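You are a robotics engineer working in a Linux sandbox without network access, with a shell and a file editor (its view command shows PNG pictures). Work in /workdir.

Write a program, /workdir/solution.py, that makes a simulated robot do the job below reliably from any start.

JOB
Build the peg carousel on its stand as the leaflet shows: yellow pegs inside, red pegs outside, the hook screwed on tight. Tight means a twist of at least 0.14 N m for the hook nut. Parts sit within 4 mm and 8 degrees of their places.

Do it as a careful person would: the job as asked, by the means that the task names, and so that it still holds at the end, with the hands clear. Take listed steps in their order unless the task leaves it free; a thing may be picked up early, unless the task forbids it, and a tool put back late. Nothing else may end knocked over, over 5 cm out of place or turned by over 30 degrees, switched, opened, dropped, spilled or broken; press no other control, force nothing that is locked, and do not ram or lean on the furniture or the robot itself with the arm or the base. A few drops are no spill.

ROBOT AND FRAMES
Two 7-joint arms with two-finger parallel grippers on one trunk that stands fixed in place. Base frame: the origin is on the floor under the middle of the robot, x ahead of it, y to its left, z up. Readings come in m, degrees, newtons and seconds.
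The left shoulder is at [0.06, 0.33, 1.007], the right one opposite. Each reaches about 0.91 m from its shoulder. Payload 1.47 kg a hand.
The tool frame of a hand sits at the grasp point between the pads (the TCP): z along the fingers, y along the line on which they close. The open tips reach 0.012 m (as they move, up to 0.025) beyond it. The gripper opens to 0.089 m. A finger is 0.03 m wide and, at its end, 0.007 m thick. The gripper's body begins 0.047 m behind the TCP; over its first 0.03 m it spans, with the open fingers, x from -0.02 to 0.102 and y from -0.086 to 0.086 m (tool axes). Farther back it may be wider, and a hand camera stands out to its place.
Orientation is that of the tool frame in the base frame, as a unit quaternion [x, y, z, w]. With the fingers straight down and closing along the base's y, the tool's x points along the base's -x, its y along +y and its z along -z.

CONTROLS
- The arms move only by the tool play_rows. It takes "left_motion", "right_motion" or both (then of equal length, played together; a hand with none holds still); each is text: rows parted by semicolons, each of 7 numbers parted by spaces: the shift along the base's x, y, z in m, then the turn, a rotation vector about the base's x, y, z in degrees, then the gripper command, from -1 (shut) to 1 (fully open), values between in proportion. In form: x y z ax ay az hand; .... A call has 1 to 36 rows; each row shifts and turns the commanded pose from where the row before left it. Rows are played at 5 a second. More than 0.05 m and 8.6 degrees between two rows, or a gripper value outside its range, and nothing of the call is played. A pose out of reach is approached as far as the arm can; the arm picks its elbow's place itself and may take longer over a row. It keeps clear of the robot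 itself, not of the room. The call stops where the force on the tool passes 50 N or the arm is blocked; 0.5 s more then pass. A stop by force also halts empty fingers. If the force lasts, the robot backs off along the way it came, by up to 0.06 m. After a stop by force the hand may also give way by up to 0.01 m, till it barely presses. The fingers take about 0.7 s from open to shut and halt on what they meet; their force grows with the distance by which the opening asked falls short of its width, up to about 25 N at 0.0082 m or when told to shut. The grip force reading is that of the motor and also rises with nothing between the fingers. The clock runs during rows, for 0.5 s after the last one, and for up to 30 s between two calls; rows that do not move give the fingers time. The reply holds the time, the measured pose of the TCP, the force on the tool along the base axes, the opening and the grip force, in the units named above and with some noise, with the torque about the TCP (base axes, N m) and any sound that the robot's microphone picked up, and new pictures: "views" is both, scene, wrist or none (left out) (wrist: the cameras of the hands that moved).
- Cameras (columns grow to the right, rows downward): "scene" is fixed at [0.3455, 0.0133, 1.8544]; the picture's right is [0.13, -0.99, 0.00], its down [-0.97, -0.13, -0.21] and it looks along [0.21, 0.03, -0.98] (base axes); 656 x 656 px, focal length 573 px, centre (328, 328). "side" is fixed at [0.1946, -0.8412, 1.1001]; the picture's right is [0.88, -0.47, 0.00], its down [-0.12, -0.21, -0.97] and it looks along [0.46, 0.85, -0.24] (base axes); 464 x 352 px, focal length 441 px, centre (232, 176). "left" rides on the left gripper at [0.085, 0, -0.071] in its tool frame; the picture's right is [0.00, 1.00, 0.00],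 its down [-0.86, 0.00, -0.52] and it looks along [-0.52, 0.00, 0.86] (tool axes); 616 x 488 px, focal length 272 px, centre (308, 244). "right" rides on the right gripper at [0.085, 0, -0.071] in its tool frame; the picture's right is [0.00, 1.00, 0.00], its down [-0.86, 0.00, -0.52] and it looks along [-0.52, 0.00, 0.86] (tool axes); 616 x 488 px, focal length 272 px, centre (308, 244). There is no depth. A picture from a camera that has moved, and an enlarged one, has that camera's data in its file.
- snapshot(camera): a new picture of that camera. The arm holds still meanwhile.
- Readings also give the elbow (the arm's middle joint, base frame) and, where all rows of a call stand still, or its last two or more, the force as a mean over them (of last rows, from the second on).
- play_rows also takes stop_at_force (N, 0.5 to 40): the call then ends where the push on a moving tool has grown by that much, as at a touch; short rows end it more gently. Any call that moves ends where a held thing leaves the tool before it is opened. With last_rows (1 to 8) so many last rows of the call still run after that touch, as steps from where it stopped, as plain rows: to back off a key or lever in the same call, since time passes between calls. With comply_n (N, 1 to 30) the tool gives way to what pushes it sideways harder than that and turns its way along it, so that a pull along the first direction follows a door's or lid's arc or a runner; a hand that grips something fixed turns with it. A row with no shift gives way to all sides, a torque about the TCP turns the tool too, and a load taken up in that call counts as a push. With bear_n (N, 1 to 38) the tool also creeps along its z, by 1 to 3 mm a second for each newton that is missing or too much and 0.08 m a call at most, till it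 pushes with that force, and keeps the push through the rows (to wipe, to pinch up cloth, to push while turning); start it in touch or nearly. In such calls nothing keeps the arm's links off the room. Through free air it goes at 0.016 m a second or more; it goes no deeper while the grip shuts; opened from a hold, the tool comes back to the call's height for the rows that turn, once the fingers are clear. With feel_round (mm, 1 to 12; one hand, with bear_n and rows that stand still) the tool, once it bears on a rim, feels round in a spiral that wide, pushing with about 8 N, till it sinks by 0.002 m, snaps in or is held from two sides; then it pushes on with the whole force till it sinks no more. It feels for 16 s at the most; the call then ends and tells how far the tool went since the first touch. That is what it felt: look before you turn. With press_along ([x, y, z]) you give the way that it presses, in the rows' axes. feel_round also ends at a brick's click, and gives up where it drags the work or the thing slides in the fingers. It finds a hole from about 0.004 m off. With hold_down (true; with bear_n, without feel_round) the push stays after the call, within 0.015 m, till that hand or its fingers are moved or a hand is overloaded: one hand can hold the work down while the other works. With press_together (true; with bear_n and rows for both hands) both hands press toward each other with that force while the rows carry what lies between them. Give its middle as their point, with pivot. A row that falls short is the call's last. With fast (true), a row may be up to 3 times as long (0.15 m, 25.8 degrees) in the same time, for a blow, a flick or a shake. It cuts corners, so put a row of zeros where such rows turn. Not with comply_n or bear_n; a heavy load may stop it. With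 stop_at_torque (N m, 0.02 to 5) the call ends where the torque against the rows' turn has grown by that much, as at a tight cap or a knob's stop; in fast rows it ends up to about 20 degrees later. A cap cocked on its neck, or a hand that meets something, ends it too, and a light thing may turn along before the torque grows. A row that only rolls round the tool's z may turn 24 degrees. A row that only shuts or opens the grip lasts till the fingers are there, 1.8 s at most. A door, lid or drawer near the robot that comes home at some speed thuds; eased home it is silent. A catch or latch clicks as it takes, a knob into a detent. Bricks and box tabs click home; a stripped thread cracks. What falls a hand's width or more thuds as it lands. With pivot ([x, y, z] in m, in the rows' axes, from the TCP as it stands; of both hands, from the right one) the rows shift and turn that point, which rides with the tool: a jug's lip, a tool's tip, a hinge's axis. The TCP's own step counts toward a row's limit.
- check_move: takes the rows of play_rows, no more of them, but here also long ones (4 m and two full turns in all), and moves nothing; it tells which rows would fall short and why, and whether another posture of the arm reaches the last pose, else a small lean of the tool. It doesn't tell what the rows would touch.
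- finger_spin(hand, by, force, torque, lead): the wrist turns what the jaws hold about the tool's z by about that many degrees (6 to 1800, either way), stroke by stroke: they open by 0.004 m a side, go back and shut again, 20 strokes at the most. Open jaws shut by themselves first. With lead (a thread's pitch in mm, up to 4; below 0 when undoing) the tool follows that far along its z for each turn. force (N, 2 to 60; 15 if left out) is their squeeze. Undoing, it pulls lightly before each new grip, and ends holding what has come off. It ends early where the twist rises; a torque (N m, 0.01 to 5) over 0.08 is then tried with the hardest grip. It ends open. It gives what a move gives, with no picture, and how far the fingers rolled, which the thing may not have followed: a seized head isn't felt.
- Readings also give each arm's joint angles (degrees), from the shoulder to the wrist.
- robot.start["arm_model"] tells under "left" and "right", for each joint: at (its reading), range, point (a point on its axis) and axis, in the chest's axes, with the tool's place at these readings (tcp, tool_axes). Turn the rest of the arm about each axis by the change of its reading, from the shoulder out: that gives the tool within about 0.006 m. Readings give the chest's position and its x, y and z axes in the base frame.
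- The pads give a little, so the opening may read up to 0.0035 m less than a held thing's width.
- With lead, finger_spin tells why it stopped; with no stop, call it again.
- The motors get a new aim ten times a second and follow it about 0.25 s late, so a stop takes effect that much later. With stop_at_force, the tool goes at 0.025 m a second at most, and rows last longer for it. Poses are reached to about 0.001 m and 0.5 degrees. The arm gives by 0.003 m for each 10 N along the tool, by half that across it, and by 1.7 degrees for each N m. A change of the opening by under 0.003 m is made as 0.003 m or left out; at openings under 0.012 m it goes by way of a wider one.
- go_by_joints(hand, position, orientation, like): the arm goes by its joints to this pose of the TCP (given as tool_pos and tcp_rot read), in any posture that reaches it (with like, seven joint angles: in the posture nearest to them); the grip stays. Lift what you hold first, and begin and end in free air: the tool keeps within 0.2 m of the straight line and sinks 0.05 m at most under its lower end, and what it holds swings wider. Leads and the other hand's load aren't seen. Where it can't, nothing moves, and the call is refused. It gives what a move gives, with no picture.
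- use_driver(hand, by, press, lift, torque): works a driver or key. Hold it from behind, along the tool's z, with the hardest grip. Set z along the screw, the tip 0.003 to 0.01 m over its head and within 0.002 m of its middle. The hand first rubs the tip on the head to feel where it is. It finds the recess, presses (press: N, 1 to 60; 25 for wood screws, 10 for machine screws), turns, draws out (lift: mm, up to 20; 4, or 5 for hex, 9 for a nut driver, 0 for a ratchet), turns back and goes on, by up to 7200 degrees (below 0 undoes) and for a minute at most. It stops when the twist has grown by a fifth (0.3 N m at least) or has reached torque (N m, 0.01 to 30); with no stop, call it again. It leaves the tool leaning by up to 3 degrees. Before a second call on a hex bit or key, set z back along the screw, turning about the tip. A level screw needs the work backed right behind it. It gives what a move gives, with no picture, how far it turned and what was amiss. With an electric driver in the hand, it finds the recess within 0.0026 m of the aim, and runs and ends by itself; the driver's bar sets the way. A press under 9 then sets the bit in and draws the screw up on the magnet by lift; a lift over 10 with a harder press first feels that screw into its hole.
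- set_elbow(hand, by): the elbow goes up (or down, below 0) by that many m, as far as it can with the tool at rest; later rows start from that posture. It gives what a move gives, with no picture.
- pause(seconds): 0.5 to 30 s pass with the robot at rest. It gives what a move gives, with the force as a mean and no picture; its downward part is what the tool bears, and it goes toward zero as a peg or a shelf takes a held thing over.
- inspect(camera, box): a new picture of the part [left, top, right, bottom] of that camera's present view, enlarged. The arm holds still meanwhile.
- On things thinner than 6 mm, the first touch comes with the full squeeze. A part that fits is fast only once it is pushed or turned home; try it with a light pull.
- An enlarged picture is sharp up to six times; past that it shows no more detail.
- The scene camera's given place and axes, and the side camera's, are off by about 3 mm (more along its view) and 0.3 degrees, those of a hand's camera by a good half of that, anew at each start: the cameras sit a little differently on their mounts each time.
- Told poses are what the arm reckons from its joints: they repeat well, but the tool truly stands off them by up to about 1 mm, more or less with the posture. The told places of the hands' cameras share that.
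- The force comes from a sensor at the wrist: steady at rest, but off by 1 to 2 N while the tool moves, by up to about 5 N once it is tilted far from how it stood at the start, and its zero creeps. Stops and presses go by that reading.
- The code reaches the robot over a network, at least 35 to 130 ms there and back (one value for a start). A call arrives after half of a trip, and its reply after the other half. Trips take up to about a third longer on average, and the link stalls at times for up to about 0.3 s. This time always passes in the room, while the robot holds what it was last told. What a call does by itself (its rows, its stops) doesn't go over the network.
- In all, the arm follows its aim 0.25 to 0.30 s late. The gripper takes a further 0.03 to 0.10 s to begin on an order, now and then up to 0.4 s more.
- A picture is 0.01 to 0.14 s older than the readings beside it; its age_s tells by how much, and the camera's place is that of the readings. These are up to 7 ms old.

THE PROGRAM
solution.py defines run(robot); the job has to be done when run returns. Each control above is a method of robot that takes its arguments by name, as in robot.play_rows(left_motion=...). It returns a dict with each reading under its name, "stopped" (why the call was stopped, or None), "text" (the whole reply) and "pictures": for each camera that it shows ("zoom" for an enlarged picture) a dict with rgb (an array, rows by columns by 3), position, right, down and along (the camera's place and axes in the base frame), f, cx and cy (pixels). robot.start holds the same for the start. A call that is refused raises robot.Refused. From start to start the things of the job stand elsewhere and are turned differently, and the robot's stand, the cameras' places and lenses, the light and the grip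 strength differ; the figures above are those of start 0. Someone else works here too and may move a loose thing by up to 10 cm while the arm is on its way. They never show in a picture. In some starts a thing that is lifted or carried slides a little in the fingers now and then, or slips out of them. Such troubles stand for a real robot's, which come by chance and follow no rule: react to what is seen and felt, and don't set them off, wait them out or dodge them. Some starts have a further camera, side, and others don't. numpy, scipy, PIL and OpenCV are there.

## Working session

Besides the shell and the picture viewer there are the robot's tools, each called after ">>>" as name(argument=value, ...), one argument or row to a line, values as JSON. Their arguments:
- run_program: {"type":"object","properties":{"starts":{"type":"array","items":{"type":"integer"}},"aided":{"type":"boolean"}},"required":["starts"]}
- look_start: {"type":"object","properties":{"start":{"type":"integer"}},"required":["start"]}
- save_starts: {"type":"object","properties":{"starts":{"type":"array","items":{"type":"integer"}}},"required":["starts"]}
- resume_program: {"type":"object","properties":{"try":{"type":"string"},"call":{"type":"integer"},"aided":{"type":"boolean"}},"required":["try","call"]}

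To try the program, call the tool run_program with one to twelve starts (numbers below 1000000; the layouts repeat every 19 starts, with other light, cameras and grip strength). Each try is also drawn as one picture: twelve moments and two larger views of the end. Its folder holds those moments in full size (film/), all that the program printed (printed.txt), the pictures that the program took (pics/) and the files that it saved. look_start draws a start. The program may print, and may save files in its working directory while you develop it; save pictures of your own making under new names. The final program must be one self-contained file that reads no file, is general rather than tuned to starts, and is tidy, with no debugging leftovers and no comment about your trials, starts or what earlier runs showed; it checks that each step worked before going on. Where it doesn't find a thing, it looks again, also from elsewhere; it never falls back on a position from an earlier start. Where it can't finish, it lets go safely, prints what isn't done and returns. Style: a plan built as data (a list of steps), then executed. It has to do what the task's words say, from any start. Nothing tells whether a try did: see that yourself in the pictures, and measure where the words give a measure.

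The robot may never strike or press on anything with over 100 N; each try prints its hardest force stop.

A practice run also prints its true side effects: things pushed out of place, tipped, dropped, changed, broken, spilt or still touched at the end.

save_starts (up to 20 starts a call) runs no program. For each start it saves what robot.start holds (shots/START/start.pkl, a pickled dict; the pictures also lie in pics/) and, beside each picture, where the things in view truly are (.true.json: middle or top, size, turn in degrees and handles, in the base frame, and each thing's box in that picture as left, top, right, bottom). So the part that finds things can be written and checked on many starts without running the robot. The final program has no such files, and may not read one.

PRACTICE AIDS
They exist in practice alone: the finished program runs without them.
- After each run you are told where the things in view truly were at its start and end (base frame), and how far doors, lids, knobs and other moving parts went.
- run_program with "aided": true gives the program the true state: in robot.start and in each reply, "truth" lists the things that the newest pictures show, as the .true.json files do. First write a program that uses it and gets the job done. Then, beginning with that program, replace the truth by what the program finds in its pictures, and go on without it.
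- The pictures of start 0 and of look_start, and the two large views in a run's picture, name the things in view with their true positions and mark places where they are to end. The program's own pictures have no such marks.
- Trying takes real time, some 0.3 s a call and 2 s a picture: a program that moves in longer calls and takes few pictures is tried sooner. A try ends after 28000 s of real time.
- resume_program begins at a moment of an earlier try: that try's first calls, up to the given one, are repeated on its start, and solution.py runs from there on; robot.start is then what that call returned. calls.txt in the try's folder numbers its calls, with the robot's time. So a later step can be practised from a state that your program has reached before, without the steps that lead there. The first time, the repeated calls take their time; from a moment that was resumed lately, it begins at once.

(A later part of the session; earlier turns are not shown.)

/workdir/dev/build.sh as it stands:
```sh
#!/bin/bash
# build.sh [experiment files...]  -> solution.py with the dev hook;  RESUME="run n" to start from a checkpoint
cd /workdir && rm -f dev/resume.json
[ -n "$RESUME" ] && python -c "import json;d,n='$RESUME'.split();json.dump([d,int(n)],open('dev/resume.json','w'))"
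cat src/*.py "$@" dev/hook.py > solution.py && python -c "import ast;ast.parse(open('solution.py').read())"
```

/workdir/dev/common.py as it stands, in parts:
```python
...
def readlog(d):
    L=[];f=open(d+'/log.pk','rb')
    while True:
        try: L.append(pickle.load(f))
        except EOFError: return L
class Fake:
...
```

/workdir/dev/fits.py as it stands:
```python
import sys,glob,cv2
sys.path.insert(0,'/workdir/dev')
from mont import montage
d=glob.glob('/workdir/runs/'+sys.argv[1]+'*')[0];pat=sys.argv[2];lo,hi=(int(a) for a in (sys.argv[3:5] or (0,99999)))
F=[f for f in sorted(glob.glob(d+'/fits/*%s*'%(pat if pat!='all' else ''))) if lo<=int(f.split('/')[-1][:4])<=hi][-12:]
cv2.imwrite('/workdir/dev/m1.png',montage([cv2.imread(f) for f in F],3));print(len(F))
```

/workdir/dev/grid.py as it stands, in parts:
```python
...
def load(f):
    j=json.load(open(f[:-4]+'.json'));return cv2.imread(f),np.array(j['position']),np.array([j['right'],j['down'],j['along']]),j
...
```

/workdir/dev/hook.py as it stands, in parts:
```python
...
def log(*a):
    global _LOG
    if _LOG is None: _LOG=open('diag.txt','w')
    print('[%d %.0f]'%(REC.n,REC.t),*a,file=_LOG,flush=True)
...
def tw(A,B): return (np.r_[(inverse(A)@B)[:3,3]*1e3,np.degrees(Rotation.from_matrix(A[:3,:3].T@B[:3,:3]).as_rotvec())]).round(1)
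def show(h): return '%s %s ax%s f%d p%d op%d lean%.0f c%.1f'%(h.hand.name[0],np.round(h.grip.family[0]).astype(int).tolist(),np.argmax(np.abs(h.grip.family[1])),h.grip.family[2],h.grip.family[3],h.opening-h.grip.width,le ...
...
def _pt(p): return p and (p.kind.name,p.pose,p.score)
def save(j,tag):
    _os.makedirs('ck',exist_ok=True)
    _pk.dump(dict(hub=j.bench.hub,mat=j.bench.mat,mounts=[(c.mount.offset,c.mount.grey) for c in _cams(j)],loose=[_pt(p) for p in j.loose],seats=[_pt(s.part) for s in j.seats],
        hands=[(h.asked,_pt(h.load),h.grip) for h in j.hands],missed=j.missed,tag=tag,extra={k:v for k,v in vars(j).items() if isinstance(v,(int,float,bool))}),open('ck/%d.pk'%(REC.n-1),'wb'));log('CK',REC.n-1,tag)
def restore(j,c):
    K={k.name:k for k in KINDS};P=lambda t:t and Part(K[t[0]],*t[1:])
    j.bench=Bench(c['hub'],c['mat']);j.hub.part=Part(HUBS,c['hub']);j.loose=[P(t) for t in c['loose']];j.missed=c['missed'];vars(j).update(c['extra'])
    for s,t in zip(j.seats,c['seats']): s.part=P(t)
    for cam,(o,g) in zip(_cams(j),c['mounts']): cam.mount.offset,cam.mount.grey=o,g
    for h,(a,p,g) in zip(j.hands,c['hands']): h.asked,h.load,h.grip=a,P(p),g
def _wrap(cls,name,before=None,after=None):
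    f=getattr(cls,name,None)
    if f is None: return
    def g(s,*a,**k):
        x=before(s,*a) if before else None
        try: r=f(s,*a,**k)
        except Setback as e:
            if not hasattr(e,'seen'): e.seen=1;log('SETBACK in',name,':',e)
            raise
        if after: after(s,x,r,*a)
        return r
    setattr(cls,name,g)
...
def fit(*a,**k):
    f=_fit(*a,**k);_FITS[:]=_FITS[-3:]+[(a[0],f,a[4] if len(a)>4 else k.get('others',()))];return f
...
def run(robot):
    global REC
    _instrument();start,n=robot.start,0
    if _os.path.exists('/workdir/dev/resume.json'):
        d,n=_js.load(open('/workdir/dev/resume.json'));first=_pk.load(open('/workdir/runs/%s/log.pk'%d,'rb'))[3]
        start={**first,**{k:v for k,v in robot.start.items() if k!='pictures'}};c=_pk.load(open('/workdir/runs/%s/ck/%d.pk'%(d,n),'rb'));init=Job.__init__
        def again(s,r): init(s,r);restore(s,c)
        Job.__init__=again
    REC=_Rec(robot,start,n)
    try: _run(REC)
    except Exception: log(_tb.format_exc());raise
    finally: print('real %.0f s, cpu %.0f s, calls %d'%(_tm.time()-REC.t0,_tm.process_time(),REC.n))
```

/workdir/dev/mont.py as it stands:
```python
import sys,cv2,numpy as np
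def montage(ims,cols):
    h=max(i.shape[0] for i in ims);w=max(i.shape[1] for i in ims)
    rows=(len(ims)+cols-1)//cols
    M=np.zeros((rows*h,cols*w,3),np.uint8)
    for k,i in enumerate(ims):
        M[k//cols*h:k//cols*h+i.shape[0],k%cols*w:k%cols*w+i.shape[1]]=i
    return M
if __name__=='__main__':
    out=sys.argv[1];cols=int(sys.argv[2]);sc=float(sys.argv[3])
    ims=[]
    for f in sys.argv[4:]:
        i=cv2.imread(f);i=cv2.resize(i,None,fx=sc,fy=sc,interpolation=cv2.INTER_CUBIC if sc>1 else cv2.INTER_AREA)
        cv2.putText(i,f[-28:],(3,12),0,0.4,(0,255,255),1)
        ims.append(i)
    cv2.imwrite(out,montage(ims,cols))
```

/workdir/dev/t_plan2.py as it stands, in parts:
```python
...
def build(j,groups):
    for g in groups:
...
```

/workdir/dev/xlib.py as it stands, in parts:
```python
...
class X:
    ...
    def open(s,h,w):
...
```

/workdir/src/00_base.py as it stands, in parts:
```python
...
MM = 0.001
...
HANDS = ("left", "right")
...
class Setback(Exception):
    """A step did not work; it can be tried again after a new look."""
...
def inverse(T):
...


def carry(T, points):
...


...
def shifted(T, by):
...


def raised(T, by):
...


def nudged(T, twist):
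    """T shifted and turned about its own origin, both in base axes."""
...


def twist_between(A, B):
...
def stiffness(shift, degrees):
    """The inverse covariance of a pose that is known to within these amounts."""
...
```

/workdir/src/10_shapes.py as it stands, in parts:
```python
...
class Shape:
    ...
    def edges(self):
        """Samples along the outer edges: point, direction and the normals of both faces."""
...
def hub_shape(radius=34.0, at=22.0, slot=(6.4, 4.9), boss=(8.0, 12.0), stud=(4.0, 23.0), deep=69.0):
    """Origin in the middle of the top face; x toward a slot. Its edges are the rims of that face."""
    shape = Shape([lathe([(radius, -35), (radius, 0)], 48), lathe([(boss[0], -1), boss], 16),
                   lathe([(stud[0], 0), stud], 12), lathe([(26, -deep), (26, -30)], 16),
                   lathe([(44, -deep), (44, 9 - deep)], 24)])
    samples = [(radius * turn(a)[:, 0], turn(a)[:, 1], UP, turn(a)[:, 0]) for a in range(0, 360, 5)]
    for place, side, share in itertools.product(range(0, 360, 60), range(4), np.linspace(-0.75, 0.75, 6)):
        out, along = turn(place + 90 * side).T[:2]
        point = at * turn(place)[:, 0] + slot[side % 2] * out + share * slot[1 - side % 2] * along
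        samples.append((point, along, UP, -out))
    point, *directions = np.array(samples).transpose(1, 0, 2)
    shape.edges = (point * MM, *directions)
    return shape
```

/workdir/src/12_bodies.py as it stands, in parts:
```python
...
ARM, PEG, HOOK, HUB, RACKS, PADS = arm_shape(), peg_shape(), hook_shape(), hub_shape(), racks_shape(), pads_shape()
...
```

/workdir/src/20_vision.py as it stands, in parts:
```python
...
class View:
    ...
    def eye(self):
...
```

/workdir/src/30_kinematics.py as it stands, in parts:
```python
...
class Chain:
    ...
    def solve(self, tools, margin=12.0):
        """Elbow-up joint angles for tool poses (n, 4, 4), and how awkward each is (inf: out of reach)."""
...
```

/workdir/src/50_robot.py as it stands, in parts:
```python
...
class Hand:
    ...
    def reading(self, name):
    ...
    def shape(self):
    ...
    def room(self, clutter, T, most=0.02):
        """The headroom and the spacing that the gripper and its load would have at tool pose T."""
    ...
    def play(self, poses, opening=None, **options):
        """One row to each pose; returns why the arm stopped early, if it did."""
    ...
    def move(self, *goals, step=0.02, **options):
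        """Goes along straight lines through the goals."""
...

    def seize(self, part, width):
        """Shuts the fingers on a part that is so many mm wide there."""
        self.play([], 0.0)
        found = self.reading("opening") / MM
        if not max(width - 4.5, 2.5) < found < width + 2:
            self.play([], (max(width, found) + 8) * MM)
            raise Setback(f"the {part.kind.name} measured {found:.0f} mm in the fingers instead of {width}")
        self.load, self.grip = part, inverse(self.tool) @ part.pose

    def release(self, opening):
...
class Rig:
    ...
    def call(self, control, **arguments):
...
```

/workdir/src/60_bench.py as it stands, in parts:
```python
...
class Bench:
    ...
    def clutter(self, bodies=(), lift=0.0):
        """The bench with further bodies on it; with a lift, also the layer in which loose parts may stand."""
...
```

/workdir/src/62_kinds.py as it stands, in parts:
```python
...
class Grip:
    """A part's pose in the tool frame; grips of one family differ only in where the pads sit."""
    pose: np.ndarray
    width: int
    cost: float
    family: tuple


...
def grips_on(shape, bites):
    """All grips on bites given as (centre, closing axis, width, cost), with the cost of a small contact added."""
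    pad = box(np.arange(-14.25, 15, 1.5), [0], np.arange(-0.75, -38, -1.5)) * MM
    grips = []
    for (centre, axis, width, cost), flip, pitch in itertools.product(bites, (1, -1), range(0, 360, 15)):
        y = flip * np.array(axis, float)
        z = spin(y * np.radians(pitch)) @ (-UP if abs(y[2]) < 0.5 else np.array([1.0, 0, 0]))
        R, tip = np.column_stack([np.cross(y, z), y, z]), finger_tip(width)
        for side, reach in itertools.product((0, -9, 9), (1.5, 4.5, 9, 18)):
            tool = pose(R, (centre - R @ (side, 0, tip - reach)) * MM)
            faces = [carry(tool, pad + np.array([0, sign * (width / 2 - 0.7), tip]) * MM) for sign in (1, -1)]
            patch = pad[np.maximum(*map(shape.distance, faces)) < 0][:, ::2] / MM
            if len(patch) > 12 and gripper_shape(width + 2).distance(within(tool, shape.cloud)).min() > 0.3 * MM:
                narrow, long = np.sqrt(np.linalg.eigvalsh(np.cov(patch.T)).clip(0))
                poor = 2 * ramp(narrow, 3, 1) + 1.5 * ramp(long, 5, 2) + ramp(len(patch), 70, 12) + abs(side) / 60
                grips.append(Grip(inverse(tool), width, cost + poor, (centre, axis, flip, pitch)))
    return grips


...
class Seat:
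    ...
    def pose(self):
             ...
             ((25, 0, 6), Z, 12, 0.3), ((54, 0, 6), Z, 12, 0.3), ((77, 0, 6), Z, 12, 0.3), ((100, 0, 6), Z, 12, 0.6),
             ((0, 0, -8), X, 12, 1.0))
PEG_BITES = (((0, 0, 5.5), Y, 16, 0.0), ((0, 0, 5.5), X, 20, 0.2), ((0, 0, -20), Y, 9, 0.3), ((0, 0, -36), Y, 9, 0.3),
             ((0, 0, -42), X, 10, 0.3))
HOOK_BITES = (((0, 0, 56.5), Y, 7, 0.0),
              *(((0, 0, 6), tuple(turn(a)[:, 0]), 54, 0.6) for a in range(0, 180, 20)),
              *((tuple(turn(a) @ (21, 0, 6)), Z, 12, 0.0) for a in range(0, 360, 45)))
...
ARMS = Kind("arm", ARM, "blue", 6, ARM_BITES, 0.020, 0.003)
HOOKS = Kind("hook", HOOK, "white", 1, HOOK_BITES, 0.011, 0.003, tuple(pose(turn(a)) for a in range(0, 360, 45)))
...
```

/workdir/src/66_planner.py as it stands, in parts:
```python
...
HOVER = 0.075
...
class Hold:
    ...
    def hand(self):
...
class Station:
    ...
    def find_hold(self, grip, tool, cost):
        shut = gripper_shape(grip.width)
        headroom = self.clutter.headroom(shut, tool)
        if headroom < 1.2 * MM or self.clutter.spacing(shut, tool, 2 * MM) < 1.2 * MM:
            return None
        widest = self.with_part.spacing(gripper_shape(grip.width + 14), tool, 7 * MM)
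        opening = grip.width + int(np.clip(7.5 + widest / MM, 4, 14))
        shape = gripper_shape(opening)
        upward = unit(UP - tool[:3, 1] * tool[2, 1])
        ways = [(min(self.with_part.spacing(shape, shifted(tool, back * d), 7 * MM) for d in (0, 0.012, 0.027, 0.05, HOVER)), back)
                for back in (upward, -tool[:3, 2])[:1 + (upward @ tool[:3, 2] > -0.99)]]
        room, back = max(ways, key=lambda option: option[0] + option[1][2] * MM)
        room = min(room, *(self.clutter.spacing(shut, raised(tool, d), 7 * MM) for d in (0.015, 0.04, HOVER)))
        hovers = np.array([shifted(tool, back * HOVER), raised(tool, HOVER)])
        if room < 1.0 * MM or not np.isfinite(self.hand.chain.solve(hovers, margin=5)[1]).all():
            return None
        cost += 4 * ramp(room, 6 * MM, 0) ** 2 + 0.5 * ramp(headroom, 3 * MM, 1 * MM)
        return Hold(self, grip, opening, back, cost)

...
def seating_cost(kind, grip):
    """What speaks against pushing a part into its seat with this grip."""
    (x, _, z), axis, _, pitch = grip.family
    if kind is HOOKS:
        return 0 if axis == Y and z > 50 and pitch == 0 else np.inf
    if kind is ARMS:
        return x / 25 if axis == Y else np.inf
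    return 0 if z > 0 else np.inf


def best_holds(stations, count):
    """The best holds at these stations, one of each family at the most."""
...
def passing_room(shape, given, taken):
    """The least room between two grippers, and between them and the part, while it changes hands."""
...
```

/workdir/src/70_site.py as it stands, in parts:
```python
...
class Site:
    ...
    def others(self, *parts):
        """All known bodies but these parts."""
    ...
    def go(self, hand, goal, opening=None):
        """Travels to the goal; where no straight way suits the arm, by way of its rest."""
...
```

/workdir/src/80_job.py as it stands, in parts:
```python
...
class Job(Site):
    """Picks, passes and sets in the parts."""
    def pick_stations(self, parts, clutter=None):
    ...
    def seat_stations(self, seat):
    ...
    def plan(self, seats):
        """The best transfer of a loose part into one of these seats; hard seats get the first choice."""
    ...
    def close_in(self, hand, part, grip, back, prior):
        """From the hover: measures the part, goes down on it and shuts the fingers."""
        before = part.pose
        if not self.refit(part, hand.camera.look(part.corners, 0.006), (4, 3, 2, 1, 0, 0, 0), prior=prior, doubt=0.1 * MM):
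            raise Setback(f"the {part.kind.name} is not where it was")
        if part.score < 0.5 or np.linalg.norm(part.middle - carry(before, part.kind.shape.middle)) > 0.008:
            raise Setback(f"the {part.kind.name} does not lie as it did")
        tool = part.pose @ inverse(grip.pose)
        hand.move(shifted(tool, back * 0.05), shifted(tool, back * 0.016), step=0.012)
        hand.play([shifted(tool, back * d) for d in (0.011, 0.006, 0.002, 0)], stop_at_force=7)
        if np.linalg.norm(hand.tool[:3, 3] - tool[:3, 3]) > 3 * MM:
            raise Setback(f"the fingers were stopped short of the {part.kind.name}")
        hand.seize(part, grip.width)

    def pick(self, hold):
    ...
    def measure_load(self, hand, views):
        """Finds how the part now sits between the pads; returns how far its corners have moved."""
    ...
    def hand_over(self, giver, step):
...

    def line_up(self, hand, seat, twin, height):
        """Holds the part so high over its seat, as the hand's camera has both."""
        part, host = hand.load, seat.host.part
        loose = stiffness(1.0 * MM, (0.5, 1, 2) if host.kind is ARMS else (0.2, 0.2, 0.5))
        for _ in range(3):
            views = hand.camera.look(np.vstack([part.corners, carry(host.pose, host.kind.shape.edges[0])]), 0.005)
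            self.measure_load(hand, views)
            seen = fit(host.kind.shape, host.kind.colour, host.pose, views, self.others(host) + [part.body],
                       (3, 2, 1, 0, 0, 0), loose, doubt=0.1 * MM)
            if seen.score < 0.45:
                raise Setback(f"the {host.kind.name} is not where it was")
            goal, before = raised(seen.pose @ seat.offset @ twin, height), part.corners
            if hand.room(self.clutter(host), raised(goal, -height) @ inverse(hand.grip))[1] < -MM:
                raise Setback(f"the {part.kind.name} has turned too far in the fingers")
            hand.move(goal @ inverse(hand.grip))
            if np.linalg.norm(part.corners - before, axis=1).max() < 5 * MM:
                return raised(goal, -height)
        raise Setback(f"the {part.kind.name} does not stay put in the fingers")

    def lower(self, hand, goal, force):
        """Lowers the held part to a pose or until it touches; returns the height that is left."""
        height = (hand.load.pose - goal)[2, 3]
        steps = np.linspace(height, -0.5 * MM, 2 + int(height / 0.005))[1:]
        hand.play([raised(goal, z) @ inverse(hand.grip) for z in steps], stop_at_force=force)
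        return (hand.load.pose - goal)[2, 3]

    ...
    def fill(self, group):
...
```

```bash
cd /workdir && python - <<'EOF'
p='src/62_kinds.py';s=open(p).read()
s=s.replace('itertools.product((0, -9, 9), (1.5, 4.5, 9, 18))','itertools.product((0, -7, 7, -12, 12), (1.5, 4.5, 9, 18))')
s=s.replace('if len(patch) > 12 and','if len(patch) > 9 and')
s=s.replace('((0, 0, -8), X, 12, 1.0))','((0, 0, -9), X, 12, 1.0), ((0, 2, -12), X, 12, 1.0), ((0, -2, -12), X, 12, 1.0))')
s=s.replace('((0, 0, -42), X, 10, 0.3))','((0, 0, -42), X, 10, 0.3), ((0, 0, -19.5), Z, 61, 0.5))')
s=s.replace('for a in range(0, 180, 20))','for a in range(0, 180, 30))')
open(p,'w').write(s)
p='src/66_planner.py';s=open(p).read()
s=s.replace('''        hovers = np.array([shifted(tool, back * HOVER), raised(tool, HOVER)])
        if room < 1.0 * MM or not np.isfinite(self.hand.chain.solve(hovers, margin=5)[1]).all():''','''        hovers = np.array([shifted(tool, back * 0.05), raised(tool, 0.05)])
        if room < 1.0 * MM or not np.isfinite(self.hand.chain.solve(hovers, margin=0)[1]).all():''')
s=s.replace('''    (x, _, z), axis, _, pitch = grip.family''','''    (x, _, z), axis, flip, pitch = grip.family''').replace('return x / 25 if axis == Y else np.inf','return x / 30 + (flip < 0) if axis == Y else np.inf')
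open(p,'w').write(s)
p='src/50_robot.py';s=open(p).read()
s=s.replace('''    def seize(self, part, width):
        """Shuts the fingers on a part that is so many mm wide there."""
        self.play([], 0.0)
        found = self.reading("opening") / MM
''','''    def seize(self, part, grip):
        """Shuts the fingers on a part, which they centre and square up."""
        self.play([], 0.0)
        found, width = self.reading("opening") / MM, grip.width
''').replace('''        self.load, self.grip = part, inverse(self.tool) @ part.pose
''','''        off = twist_between(np.eye(4), inverse(self.tool) @ part.pose @ inverse(grip.pose))
        self.load, self.grip = part, nudged(np.eye(4), off * (1, 0, 1, 0, 1, 0)) @ grip.pose
''')
open(p,'w').write(s)
p='src/80_job.py';s=open(p).read()
s=s.replace('hand.seize(part, grip.width)','hand.seize(part, grip)')
old=s[s.index('    def line_up('):s.index('    def lower(')]
new='''    def sight_host(self, hand, host, views):
        """The host's pose as the hand's camera has it; where the load hides it, the hand steps aside to look."""
        start, prior = hand.tool, stiffness(1.0 * MM, (0.5, 1, 2) if host.kind is ARMS else (0.2, 0.2, 0.5))
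        for aside in (0, 0.04, -0.04):
            if aside:
                look = raised(shifted(start, start[:3, 1] * (1, 1, 0) * aside), 0.01)
                if hand.room(self.clutter(), look).min() < 0.005:
                    continue
                hand.move(raised(start, 0.01), look)
                views = hand.camera.look(carry(host.pose, host.kind.shape.edges[0]), 0.005)
            seen = fit(host.kind.shape, host.kind.colour, host.pose, views, self.others(host) + [hand.load.body],
                       (3, 2, 1, 0, 0, 0), prior, doubt=0.1 * MM)
            if seen.score > 0.5 and seen.expected > 35:
                return seen.pose
        raise Setback(f"the {host.kind.name} is not where it was")

    def line_up(self, hand, seat, twin, height):
        """Holds the part so high over its seat, as the hand's camera has both; returns the seat's pose."""
        part, host = hand.load, seat.host.part
        for _ in range(3):
            views = hand.camera.look(np.vstack([part.corners, carry(host.pose, host.kind.shape.edges[0])]), 0.005)
            moved = self.measure_load(hand, views)
            goal = self.sight_host(hand, host, views) @ seat.offset @ twin
            if hand.room(self.clutter(host), goal @ inverse(hand.grip))[1] < -MM:
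                raise Setback(f"the {part.kind.name} has turned too far in the fingers")
            hand.move(raised(goal, height) @ inverse(hand.grip))
            if moved < 5 * MM:
                return goal
        raise Setback(f"the {part.kind.name} does not stay put in the fingers")

'''
s=s.replace(old,new)
open(p,'w').write(s)
EOF
python dev/t_plan2.py 2>&1 | cut -c1-260 | tail -9
```

```text
['l [-15, 15, 6] ax2 f-1 p60 op12 lean10 c0.4', 'l [-15, 15, 6] ax2 f1 p300 op12 lean10 c0.6', 'l [0, 21, 6] ax2 f-1 p60 op13 lean10 c0.7', 'l [0, 21, 6] ax2 f-1 p75 op12 lean10 c0.7', 'l [0, 21, 6] ax2 f1 p285 op12 lean10 c0.7', 'l [-15, 15, 6] ax2 f-1 p45 op
['r [0, 21, 6] ax2 f-1 p75 op12 lean10 c0.4', 'r [0, 21, 6] ax2 f1 p285 op12 lean10 c0.4', 'r [-15, 15, 6] ax2 f1 p300 op12 lean10 c0.4', 'r [-15, 15, 6] ax2 f-1 p60 op12 lean10 c0.4', 'r [-15, 15, 6] ax2 f-1 p75 op13 lean10 c0.7', 'r [-15, 15, 6] ax2 f1 p285 
[]
['r [0, 0, 56] ax1 f1 p0 op14 lean0 c0.4', 'r [0, 0, 56] ax1 f-1 p0 op14 lean0 c0.5', 'r [0, 0, 56] ax1 f1 p0 op14 lean0 c0.5', 'r [0, 0, 56] ax1 f-1 p0 op14 lean0 c0.5', 'r [0, 0, 56] ax1 f-1 p0 op14 lean0 c0.5', 'r [0, 0, 56] ax1 f1 p0 op14 lean0 c0.5']
[np.int64(6), np.int64(0), np.int64(12), np.int64(13), np.int64(6), np.int64(0), np.int64(12), np.int64(13), np.int64(12), np.int64(26), np.int64(40), np.int64(26), np.int64(12), np.int64(26), np.int64(40), np.int64(26)]
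arm [0.006 0.269 0.01 ] [ 91.   0. -90.] ['l [0, -2, -12] ax0 f-1 p240 op9 lean30 c8.2'] ['l [0, -2, -12] ax0 f-1 p240 op9 lean30 c8.2']
red peg [-0.076 -0.267  0.031] [121. -20. -56.] ['r [0, 0, 6] ax0 f-1 p285 op12 lean27 c2.2'] ['r [0, 0, 6] ax0 f-1 p285 op12 lean27 c2.2', 'r [0, 0, 6] ax0 f-1 p270 op13 lean39 c2.4']
red peg [ 0.082 -0.305  0.011] [-145.  -83.   13.] ['r [0, 0, 6] ax1 f1 p90 op6 lean7 c4.1'] ['r [0, 0, 6] ax1 f1 p90 op14 lean7 c0.5', 'r [0, 0, 6] ax1 f1 p75 op14 lean9 c0.8']
red peg [ 0.062 -0.257  0.01 ] [  5.  11. -85.] [] ['r [0, 0, -20] ax2 f-1 p285 op14 lean6 c4.3', 'r [0, 0, -20] ax2 f1 p75 op14 lean6 c5.5']
```

```bash
cd /workdir && python - <<'EOF'
p='src/62_kinds.py';s=open(p).read()
s=s.replace('''    """A part's pose in the tool frame; grips of one family differ only in where the pads sit."""
    pose: np.ndarray
    width: int
    cost: float
    family: tuple
''','''    """A part's pose in the tool frame; grips of one family differ only in the pads' offset from the bite."""
    pose: np.ndarray
    width: int
    cost: float
    family: tuple
    offset: tuple
''').replace('(centre, axis, flip, pitch)))','(centre, axis, flip, pitch), (side, reach)))')
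open(p,'w').write(s)
p='src/66_planner.py';s=open(p).read()
s=s.replace('return 0 if axis == Y and z > 50 and pitch == 0 else np.inf','return 0 if z > 50 and pitch == 0 and grip.offset == (0, 18) else np.inf')
open(p,'w').write(s)
p='src/10_shapes.py';s=open(p).read()
s=s.replace('for a in range(0, 360, 5)]\n    for place','for a in range(0, 360, 3)]\n    for place')
open(p,'w').write(s)
EOF
cat > dev/x6.py <<'EOF'
def run(robot):
    j=Job(robot)
    for g in ("the slots between",): j.fill(g)
    seat=j.groups['the stud'][0]
    tr=j.plan([seat]);hand=j.pick(tr.pick)
    for st in tr.passes: hand=j.hand_over(hand,st)
    twin=inverse(seat.pose)@raised(tr.place.station.pose,-seat.kind.slack)
    j.go(hand,raised(seat.pose@twin,.020)@inverse(hand.grip))
    goal=j.line_up(hand,seat,twin,.018)
    save(j,'over stud');log(goal,hand.reading('joint angles'))
    j.lower(hand,goal,3)
    hand.camera.look(hand.load.corners);j.rig.call('inspect',camera='side',box=[150,100,330,260]) if 'side' in robot.start['pictures'] else 0
    save(j,'on stud')
EOF
RESUME="009_start0 159" dev/build.sh dev/x6.py; head -5 runs/009_start0/calls.txt | cut -c1-200; sed -n 158,163p runs/009_start0/calls.txt | cut -c1-150
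```

```text
1 3.1 s go_by_joints
2 6.0 s go_by_joints
3 6.1 s inspect
4 6.4 s inspect
5 10.9 s play_rows
158 278.3 s play_rows
159 278.5 s inspect
160 285.4 s play_rows
161 285.4 s inspect
162 287.1 s play_rows
163 288.5 s play_rows
```

>>> resume_program(
  try="009_start0",
  call=159,
)

```text
start 0: the program crashed; ended at 358 s after 41 calls; force stops 0; side effects: none; picture: runs/010_start0/film.png
truly, at the start (base frame, m): carousel arm middle [0.788, 0.211, 0.756], turned 65.0 degrees; hanging peg middle [0.485, -0.372, 0.77], turned -31.0 degrees; hanging peg middle [0.663, -0.309, 0.779], turned 42.0 degrees; carousel arm middle [0.531, 0.239, 0.754], turned 161.0 degrees; hanging peg middle [0.718, -0.161, 0.779], turned -52.0 degrees; hanging peg middle [0.737, -0.261, 0.779], turned 159.0 degrees; carousel arm middle [0.712, 0.311, 0.771], turned 6.0 degrees; hanging peg middle [0.62, -0.43, 0.779], turned -54.0 degrees; hanging peg middle [0.523, -0.034, 0.779], turned 48.0 degrees; carousel arm middle [0.675, 0.258, 0.768], turned 0.0 degrees; hanging peg middle [0.58, -0.419, 0.779], turned -84.0 degrees; hanging peg middle [0.542, -0.294, 0.779], turned 74.0 degrees; carousel arm middle [0.613, 0.421, 0.756], turned 172.0 degrees; hanging peg middle [0.732, -0.113, 0.779], turned 92.0 degrees; hanging peg middle [0.744, -0.329, 0.779], turned -150.0 degrees; carousel arm middle [0.626, 0.107, 0.756], turned 12.0 degrees
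truly, at the end (base frame, m): carousel arm middle [0.616, -0.048, 0.814], turned -150.0 degrees; hanging peg middle [0.485, -0.372, 0.77], turned -31.0 degrees; hanging peg middle [0.663, -0.309, 0.779], turned 42.0 degrees; carousel arm middle [0.615, 0.026, 0.813], turned 150.0 degrees; hanging peg middle [0.718, -0.161, 0.779], turned -52.0 degrees; hanging peg middle [0.737, -0.261, 0.779], turned 159.0 degrees; carousel arm middle [0.68, -0.085, 0.814], turned -90.0 degrees; hanging peg middle [0.62, -0.43, 0.779], turned -54.0 degrees; hanging peg middle [0.523, -0.034, 0.779], turned 48.0 degrees; carousel arm middle [0.679, 0.064, 0.814], turned 90.0 degrees; hanging peg middle [0.58, -0.419, 0.779], turned -84.0 degrees; hanging peg middle [0.542, -0.294, 0.779], turned 74.0 degrees; carousel arm middle [0.745, -0.047, 0.814], turned -30.0 degrees; hanging peg middle [0.732, -0.113, 0.779], turned 92.0 degrees; hanging peg middle [0.744, -0.329, 0.779], turned -150.0 degrees; carousel arm middle [0.744, 0.027, 0.813], turned 30.0 degrees
real 122 s, cpu 18 s, calls 201
Traceback (most recent call last):
  File "solution.py", line 1976, in run
    try: _run(REC)
         ~~~~^^^^^
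  File "solution.py", line 1872, in run
    tr=j.plan([seat]);hand=j.pick(tr.pick)
                                  ^^^^^^^
AttributeError: 'NoneType' object has no attribute 'pick'
```

```bash
cd /workdir && cat > dev/diag.sh <<'EOF'
#!/bin/bash
# diag.sh run [tail]
cat /workdir/runs/$1*/diag.txt | grep -v '^  File\|^    ' | sed 's/np.float64//g; s/array//g; s/stopped in row/row/; s/the force on the tool changed by as much as was asked.*/force/' | cut -c1-210 | tail -${2:-1000}
EOF
chmod +x dev/diag.sh; dev/diag.sh 010_; python dev/fits.py 010_start0 all 165 200
```

```text
[160 278] plan ('arm', ([0.624, 0.26 , 0.77 ]), ([-0., -0., -0.]), 'l [54, 0, 6] ax1 f-1 p0 op14 lean0 c0.5', '->', 90, 'l [54, 0, 6] ax1 f-1 p0 op14 lean0 c3.3', []) 4.3s
[162 289]    refit arm 0.94 264 [-1.1 -0.9  0.1  0.2  0.1  0.1]
[165 294]    seized 18.6 [-0.1 -0.4 -0.5] 24.8
[168 300]    in hand 0.88 [ 0.9  0.2 -1.8  0.  -1.  -0. ]
[171 303]    lined up 0.65 [-0.2  0.7 -0.3 -0.  -0.   0.2] left [-0.6 -1.  27.   0.1 -0.2 -0. ]
[172 305]    lowered, left 0.1 [0.2 0.4 0.9] [-0.02  0.    0.  ]
[175 308]    refit arm 0.95 269 [ 0.7 -0.4  1.  -0.7  2.   0. ]
[175 308] CK 174 set in
[175 308] plan ('arm', ([0.767, 0.167, 0.768]), ([65., 10.,  0.]), 'l [12, 0, 6] ax1 f-1 p45 op14 lean35 c1.3', '->', -150, 'r [54, 0, 6] ax1 f-1 p330 op14 lean30 c4.9', [(3.0)]) 1.8s
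[177 312]    refit arm 0.89 280 [-0.5  0.7 -0.5  0.2 -0.3 -0.2]
[180 316]    seized 12.2 [-0.2  0.1 -0.6] 25.2
[181 318]   pass
[183 324]    in hand 0.84 [-2.3 -0.2 -1.9  0.3  0.3 -0.1]
[185 329]    refit arm 0.95 214 [ 0.6  0.6  1.3  0.8  0.6 -0. ]
[188 333]    seized 18.6 [-0.9  0.1  0.8] 25.0
[191 340] CK 190 passed
[194 350]    in hand 0.84 [-1.1 -0.1 -0.4 -0.2 -0.3 -0.1]
[197 353]    lined up 0.85 [ 0.3  1.3  0.6 -0.   0.   0.1] left [ 0.6 -0.5 26.9 -0.2  0.3  0.1]
[198 355]    lowered, left 0.2 [0.4 0.8 1.6] [ 0.03 -0.04  0.02]
[201 358]    refit arm 0.85 271 [0.4 0.2 0.6 0.8 2.4 0.1]
[201 358] CK 200 set in
[201 358] plan None 9.8s
[201 358] Traceback (most recent call last):
AttributeError: 'NoneType' object has no attribute 'pick'

9
```

View /workdir/dev/m1.png

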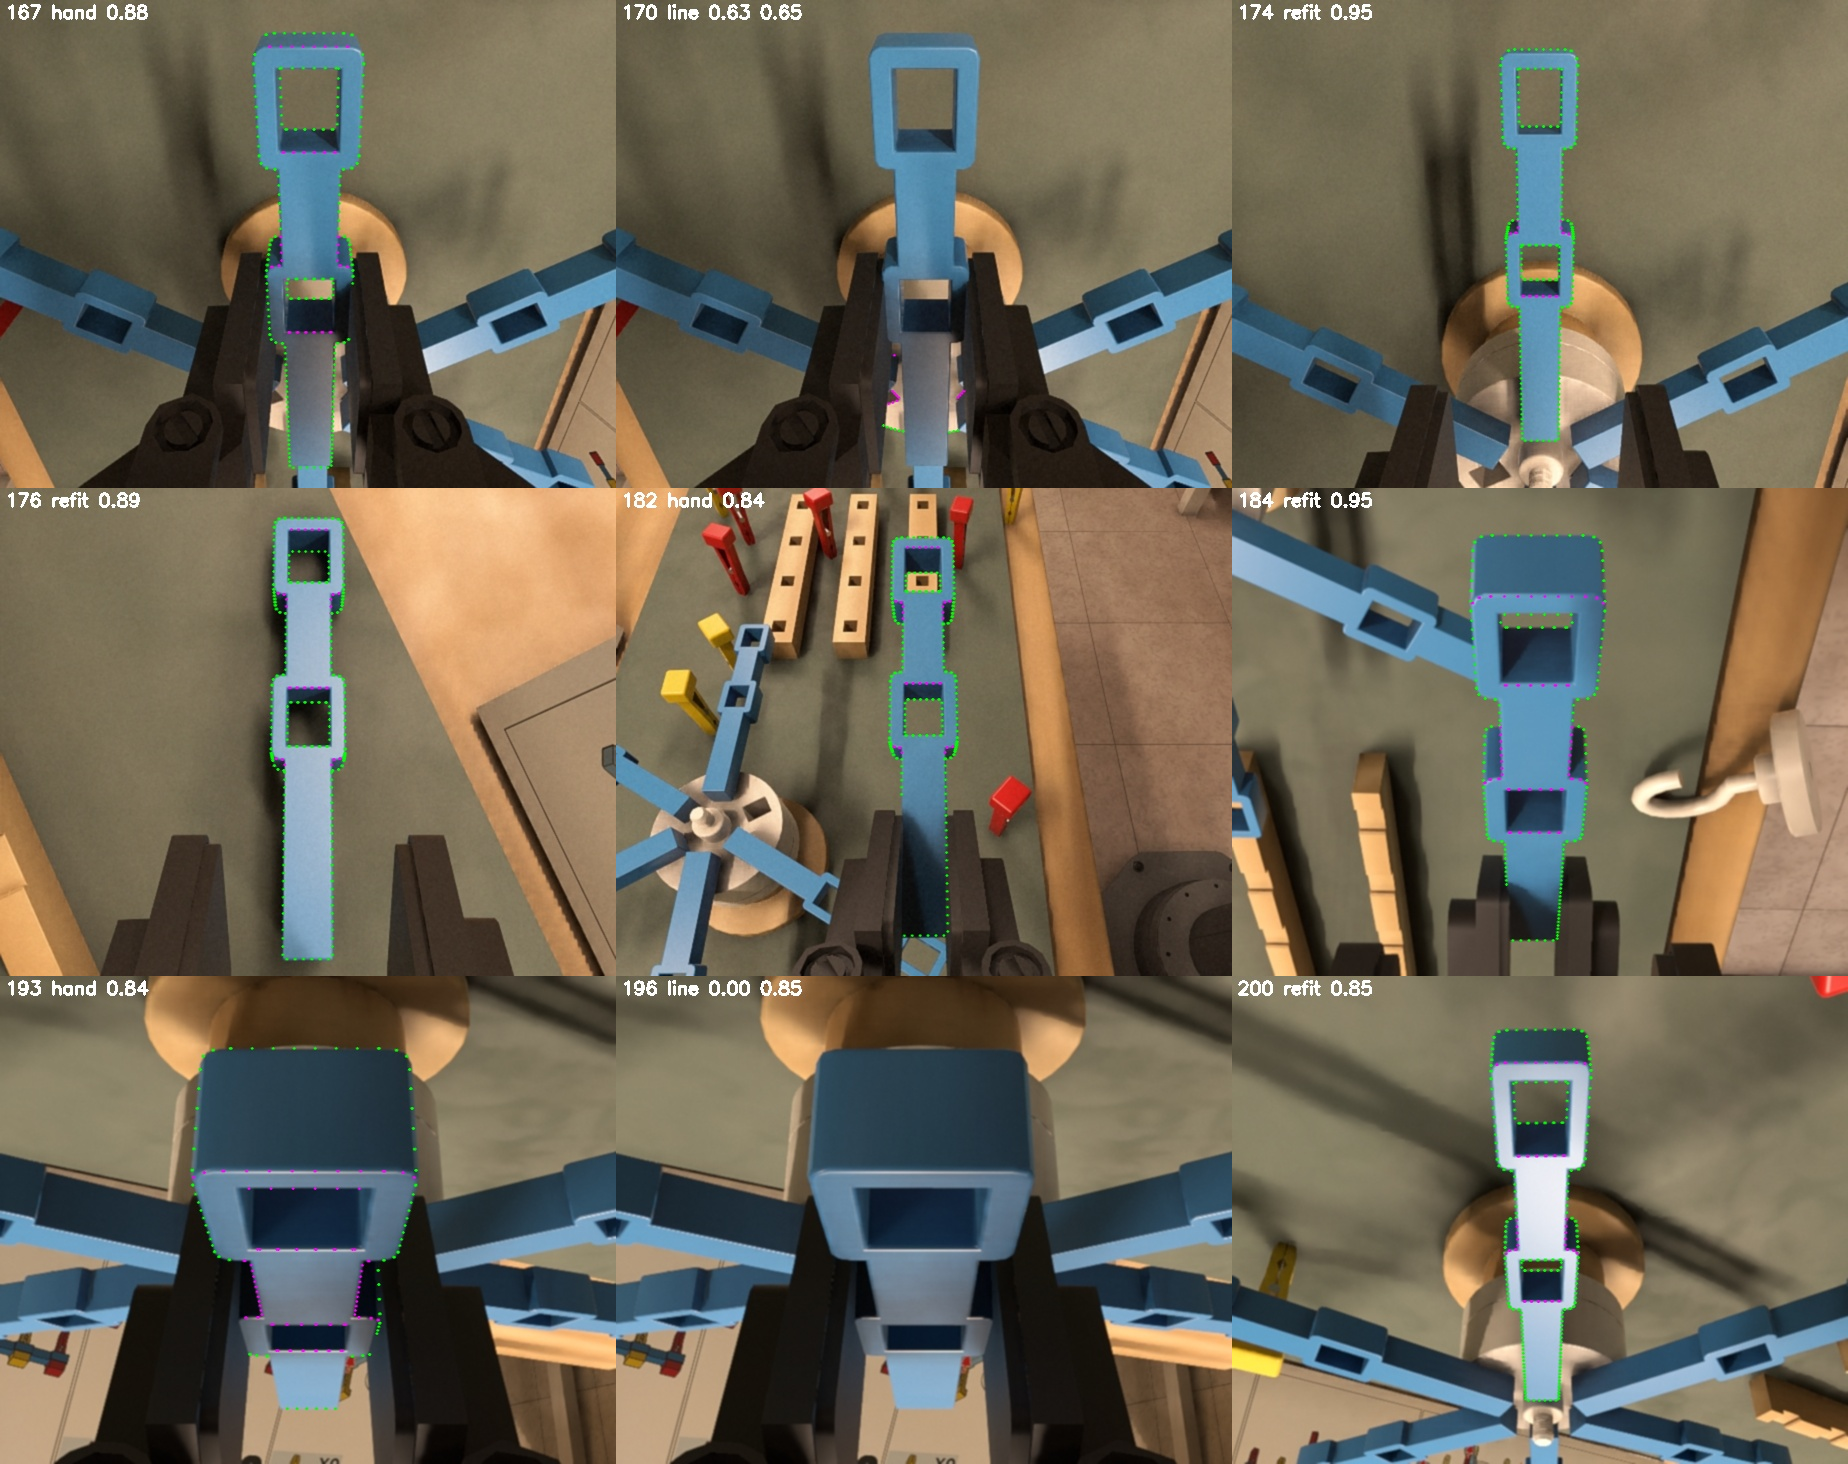

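```bash
cd /workdir && cat >> dev/common.py <<'EOF'
_h=open('/workdir/dev/hook.py').read()
exec(_h[_h.index('def tw('):_h.index('def save(')]+_h[_h.index('def restore('):_h.index('def _wrap(')])
def job_at(run,n):
    d=glob.glob('/workdir/runs/'+run+'*')[0];L=readlog(d);j=Job(Fake(L[0][3]))
    for m,name,k,rep,t in L[1:]:
        if m<=n: j.rig.readings.update(rep)
    c=max(int(os.path.basename(f)[:-3]) for f in glob.glob(d+'/ck/*') if int(os.path.basename(f)[:-3])<=n)
    restore(j,pickle.load(open(d+'/ck/%d.pk'%c,'rb')));return j
EOF
cat > dev/t_plan2.py <<'EOF'
exec(open('/workdir/dev/common.py').read())
j=job_at('010_',200)
h=[p for p in j.loose if p.kind is HOOKS]
pk=j.pick_stations(h);pl=j.seat_stations(j.groups['the stud'][0])
F={n:best_holds([s for s in pk if s.hand.name==n],24) for n in HANDS};L={n:best_holds([s for s in pl if s.hand.name==n],24) for n in HANDS}
print({n:len(v) for n,v in F.items()},{n:[show(x) for x in v] for n,v in L.items()})
G=list({id(x.grip):x.grip for x in L['right']+L['left']}.values())
for f in F['left']: print(show(f),f.grip.offset,[round(passing_room(HOOK,f.grip,g)*1e3,1) for g in G])
EOF
python dev/t_plan2.py | cut -c1-400
```

```text
{'left': 24, 'right': 24} {'left': [], 'right': []}
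l [-15, 15, 6] ax2 f-1 p60 op12 lean11 c0.4 (0, 4.5) []
l [0, 21, 6] ax2 f-1 p75 op12 lean9 c0.7 (0, 4.5) []
l [0, 21, 6] ax2 f1 p285 op12 lean9 c0.7 (0, 4.5) []
l [-15, 15, 6] ax2 f1 p300 op12 lean11 c0.7 (0, 4.5) []
l [0, 21, 6] ax2 f-1 p60 op13 lean11 c0.7 (0, 1.5) []
l [21, 0, 6] ax2 f-1 p60 op11 lean11 c0.7 (12, 1.5) []
l [-15, 15, 6] ax2 f-1 p45 op13 lean25 c0.8 (0, 4.5) []
l [-21, 0, 6] ax2 f-1 p60 op11 lean11 c0.8 (-12, 18) []
l [15, 15, 6] ax2 f-1 p60 op13 lean11 c0.9 (12, 18) []
l [-15, 15, 6] ax2 f-1 p75 op13 lean9 c0.9 (0, 1.5) []
l [-15, 15, 6] ax2 f1 p285 op13 lean9 c0.9 (0, 1.5) []
l [0, 21, 6] ax2 f1 p300 op13 lean11 c0.9 (0, 1.5) []
l [21, 0, 6] ax2 f1 p300 op11 lean11 c1.0 (-12, 1.5) []
l [-21, 0, 6] ax2 f1 p300 op11 lean11 c1.0 (12, 18) []
l [-15, -15, 6] ax2 f-1 p60 op11 lean11 c1.1 (-12, 4.5) []
l [15, 15, 6] ax2 f1 p300 op13 lean11 c1.1 (-12, 18) []
l [-15, -15, 6] ax2 f-1 p75 op11 lean9 c1.2 (-12, 1.5) []
l [-15, -15, 6] ax2 f1 p285 op11 lean9 c1.2 (12, 1.5) []
l [0, 21, 6] ax2 f-1 p90 op13 lean22 c1.2 (0, 4.5) []
l [0, 21, 6] ax2 f1 p270 op13 lean22 c1.2 (0, 4.5) []
l [-15, 15, 6] ax2 f1 p315 op13 lean25 c1.3 (0, 4.5) []
l [-21, 0, 6] ax2 f-1 p75 op13 lean9 c1.3 (-12, 9) []
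l [-21, 0, 6] ax2 f1 p285 op13 lean9 c1.3 (12, 9) []
l [-15, 15, 6] ax2 f-1 p30 op12 lean39 c1.3 (0, 4.5) []
```

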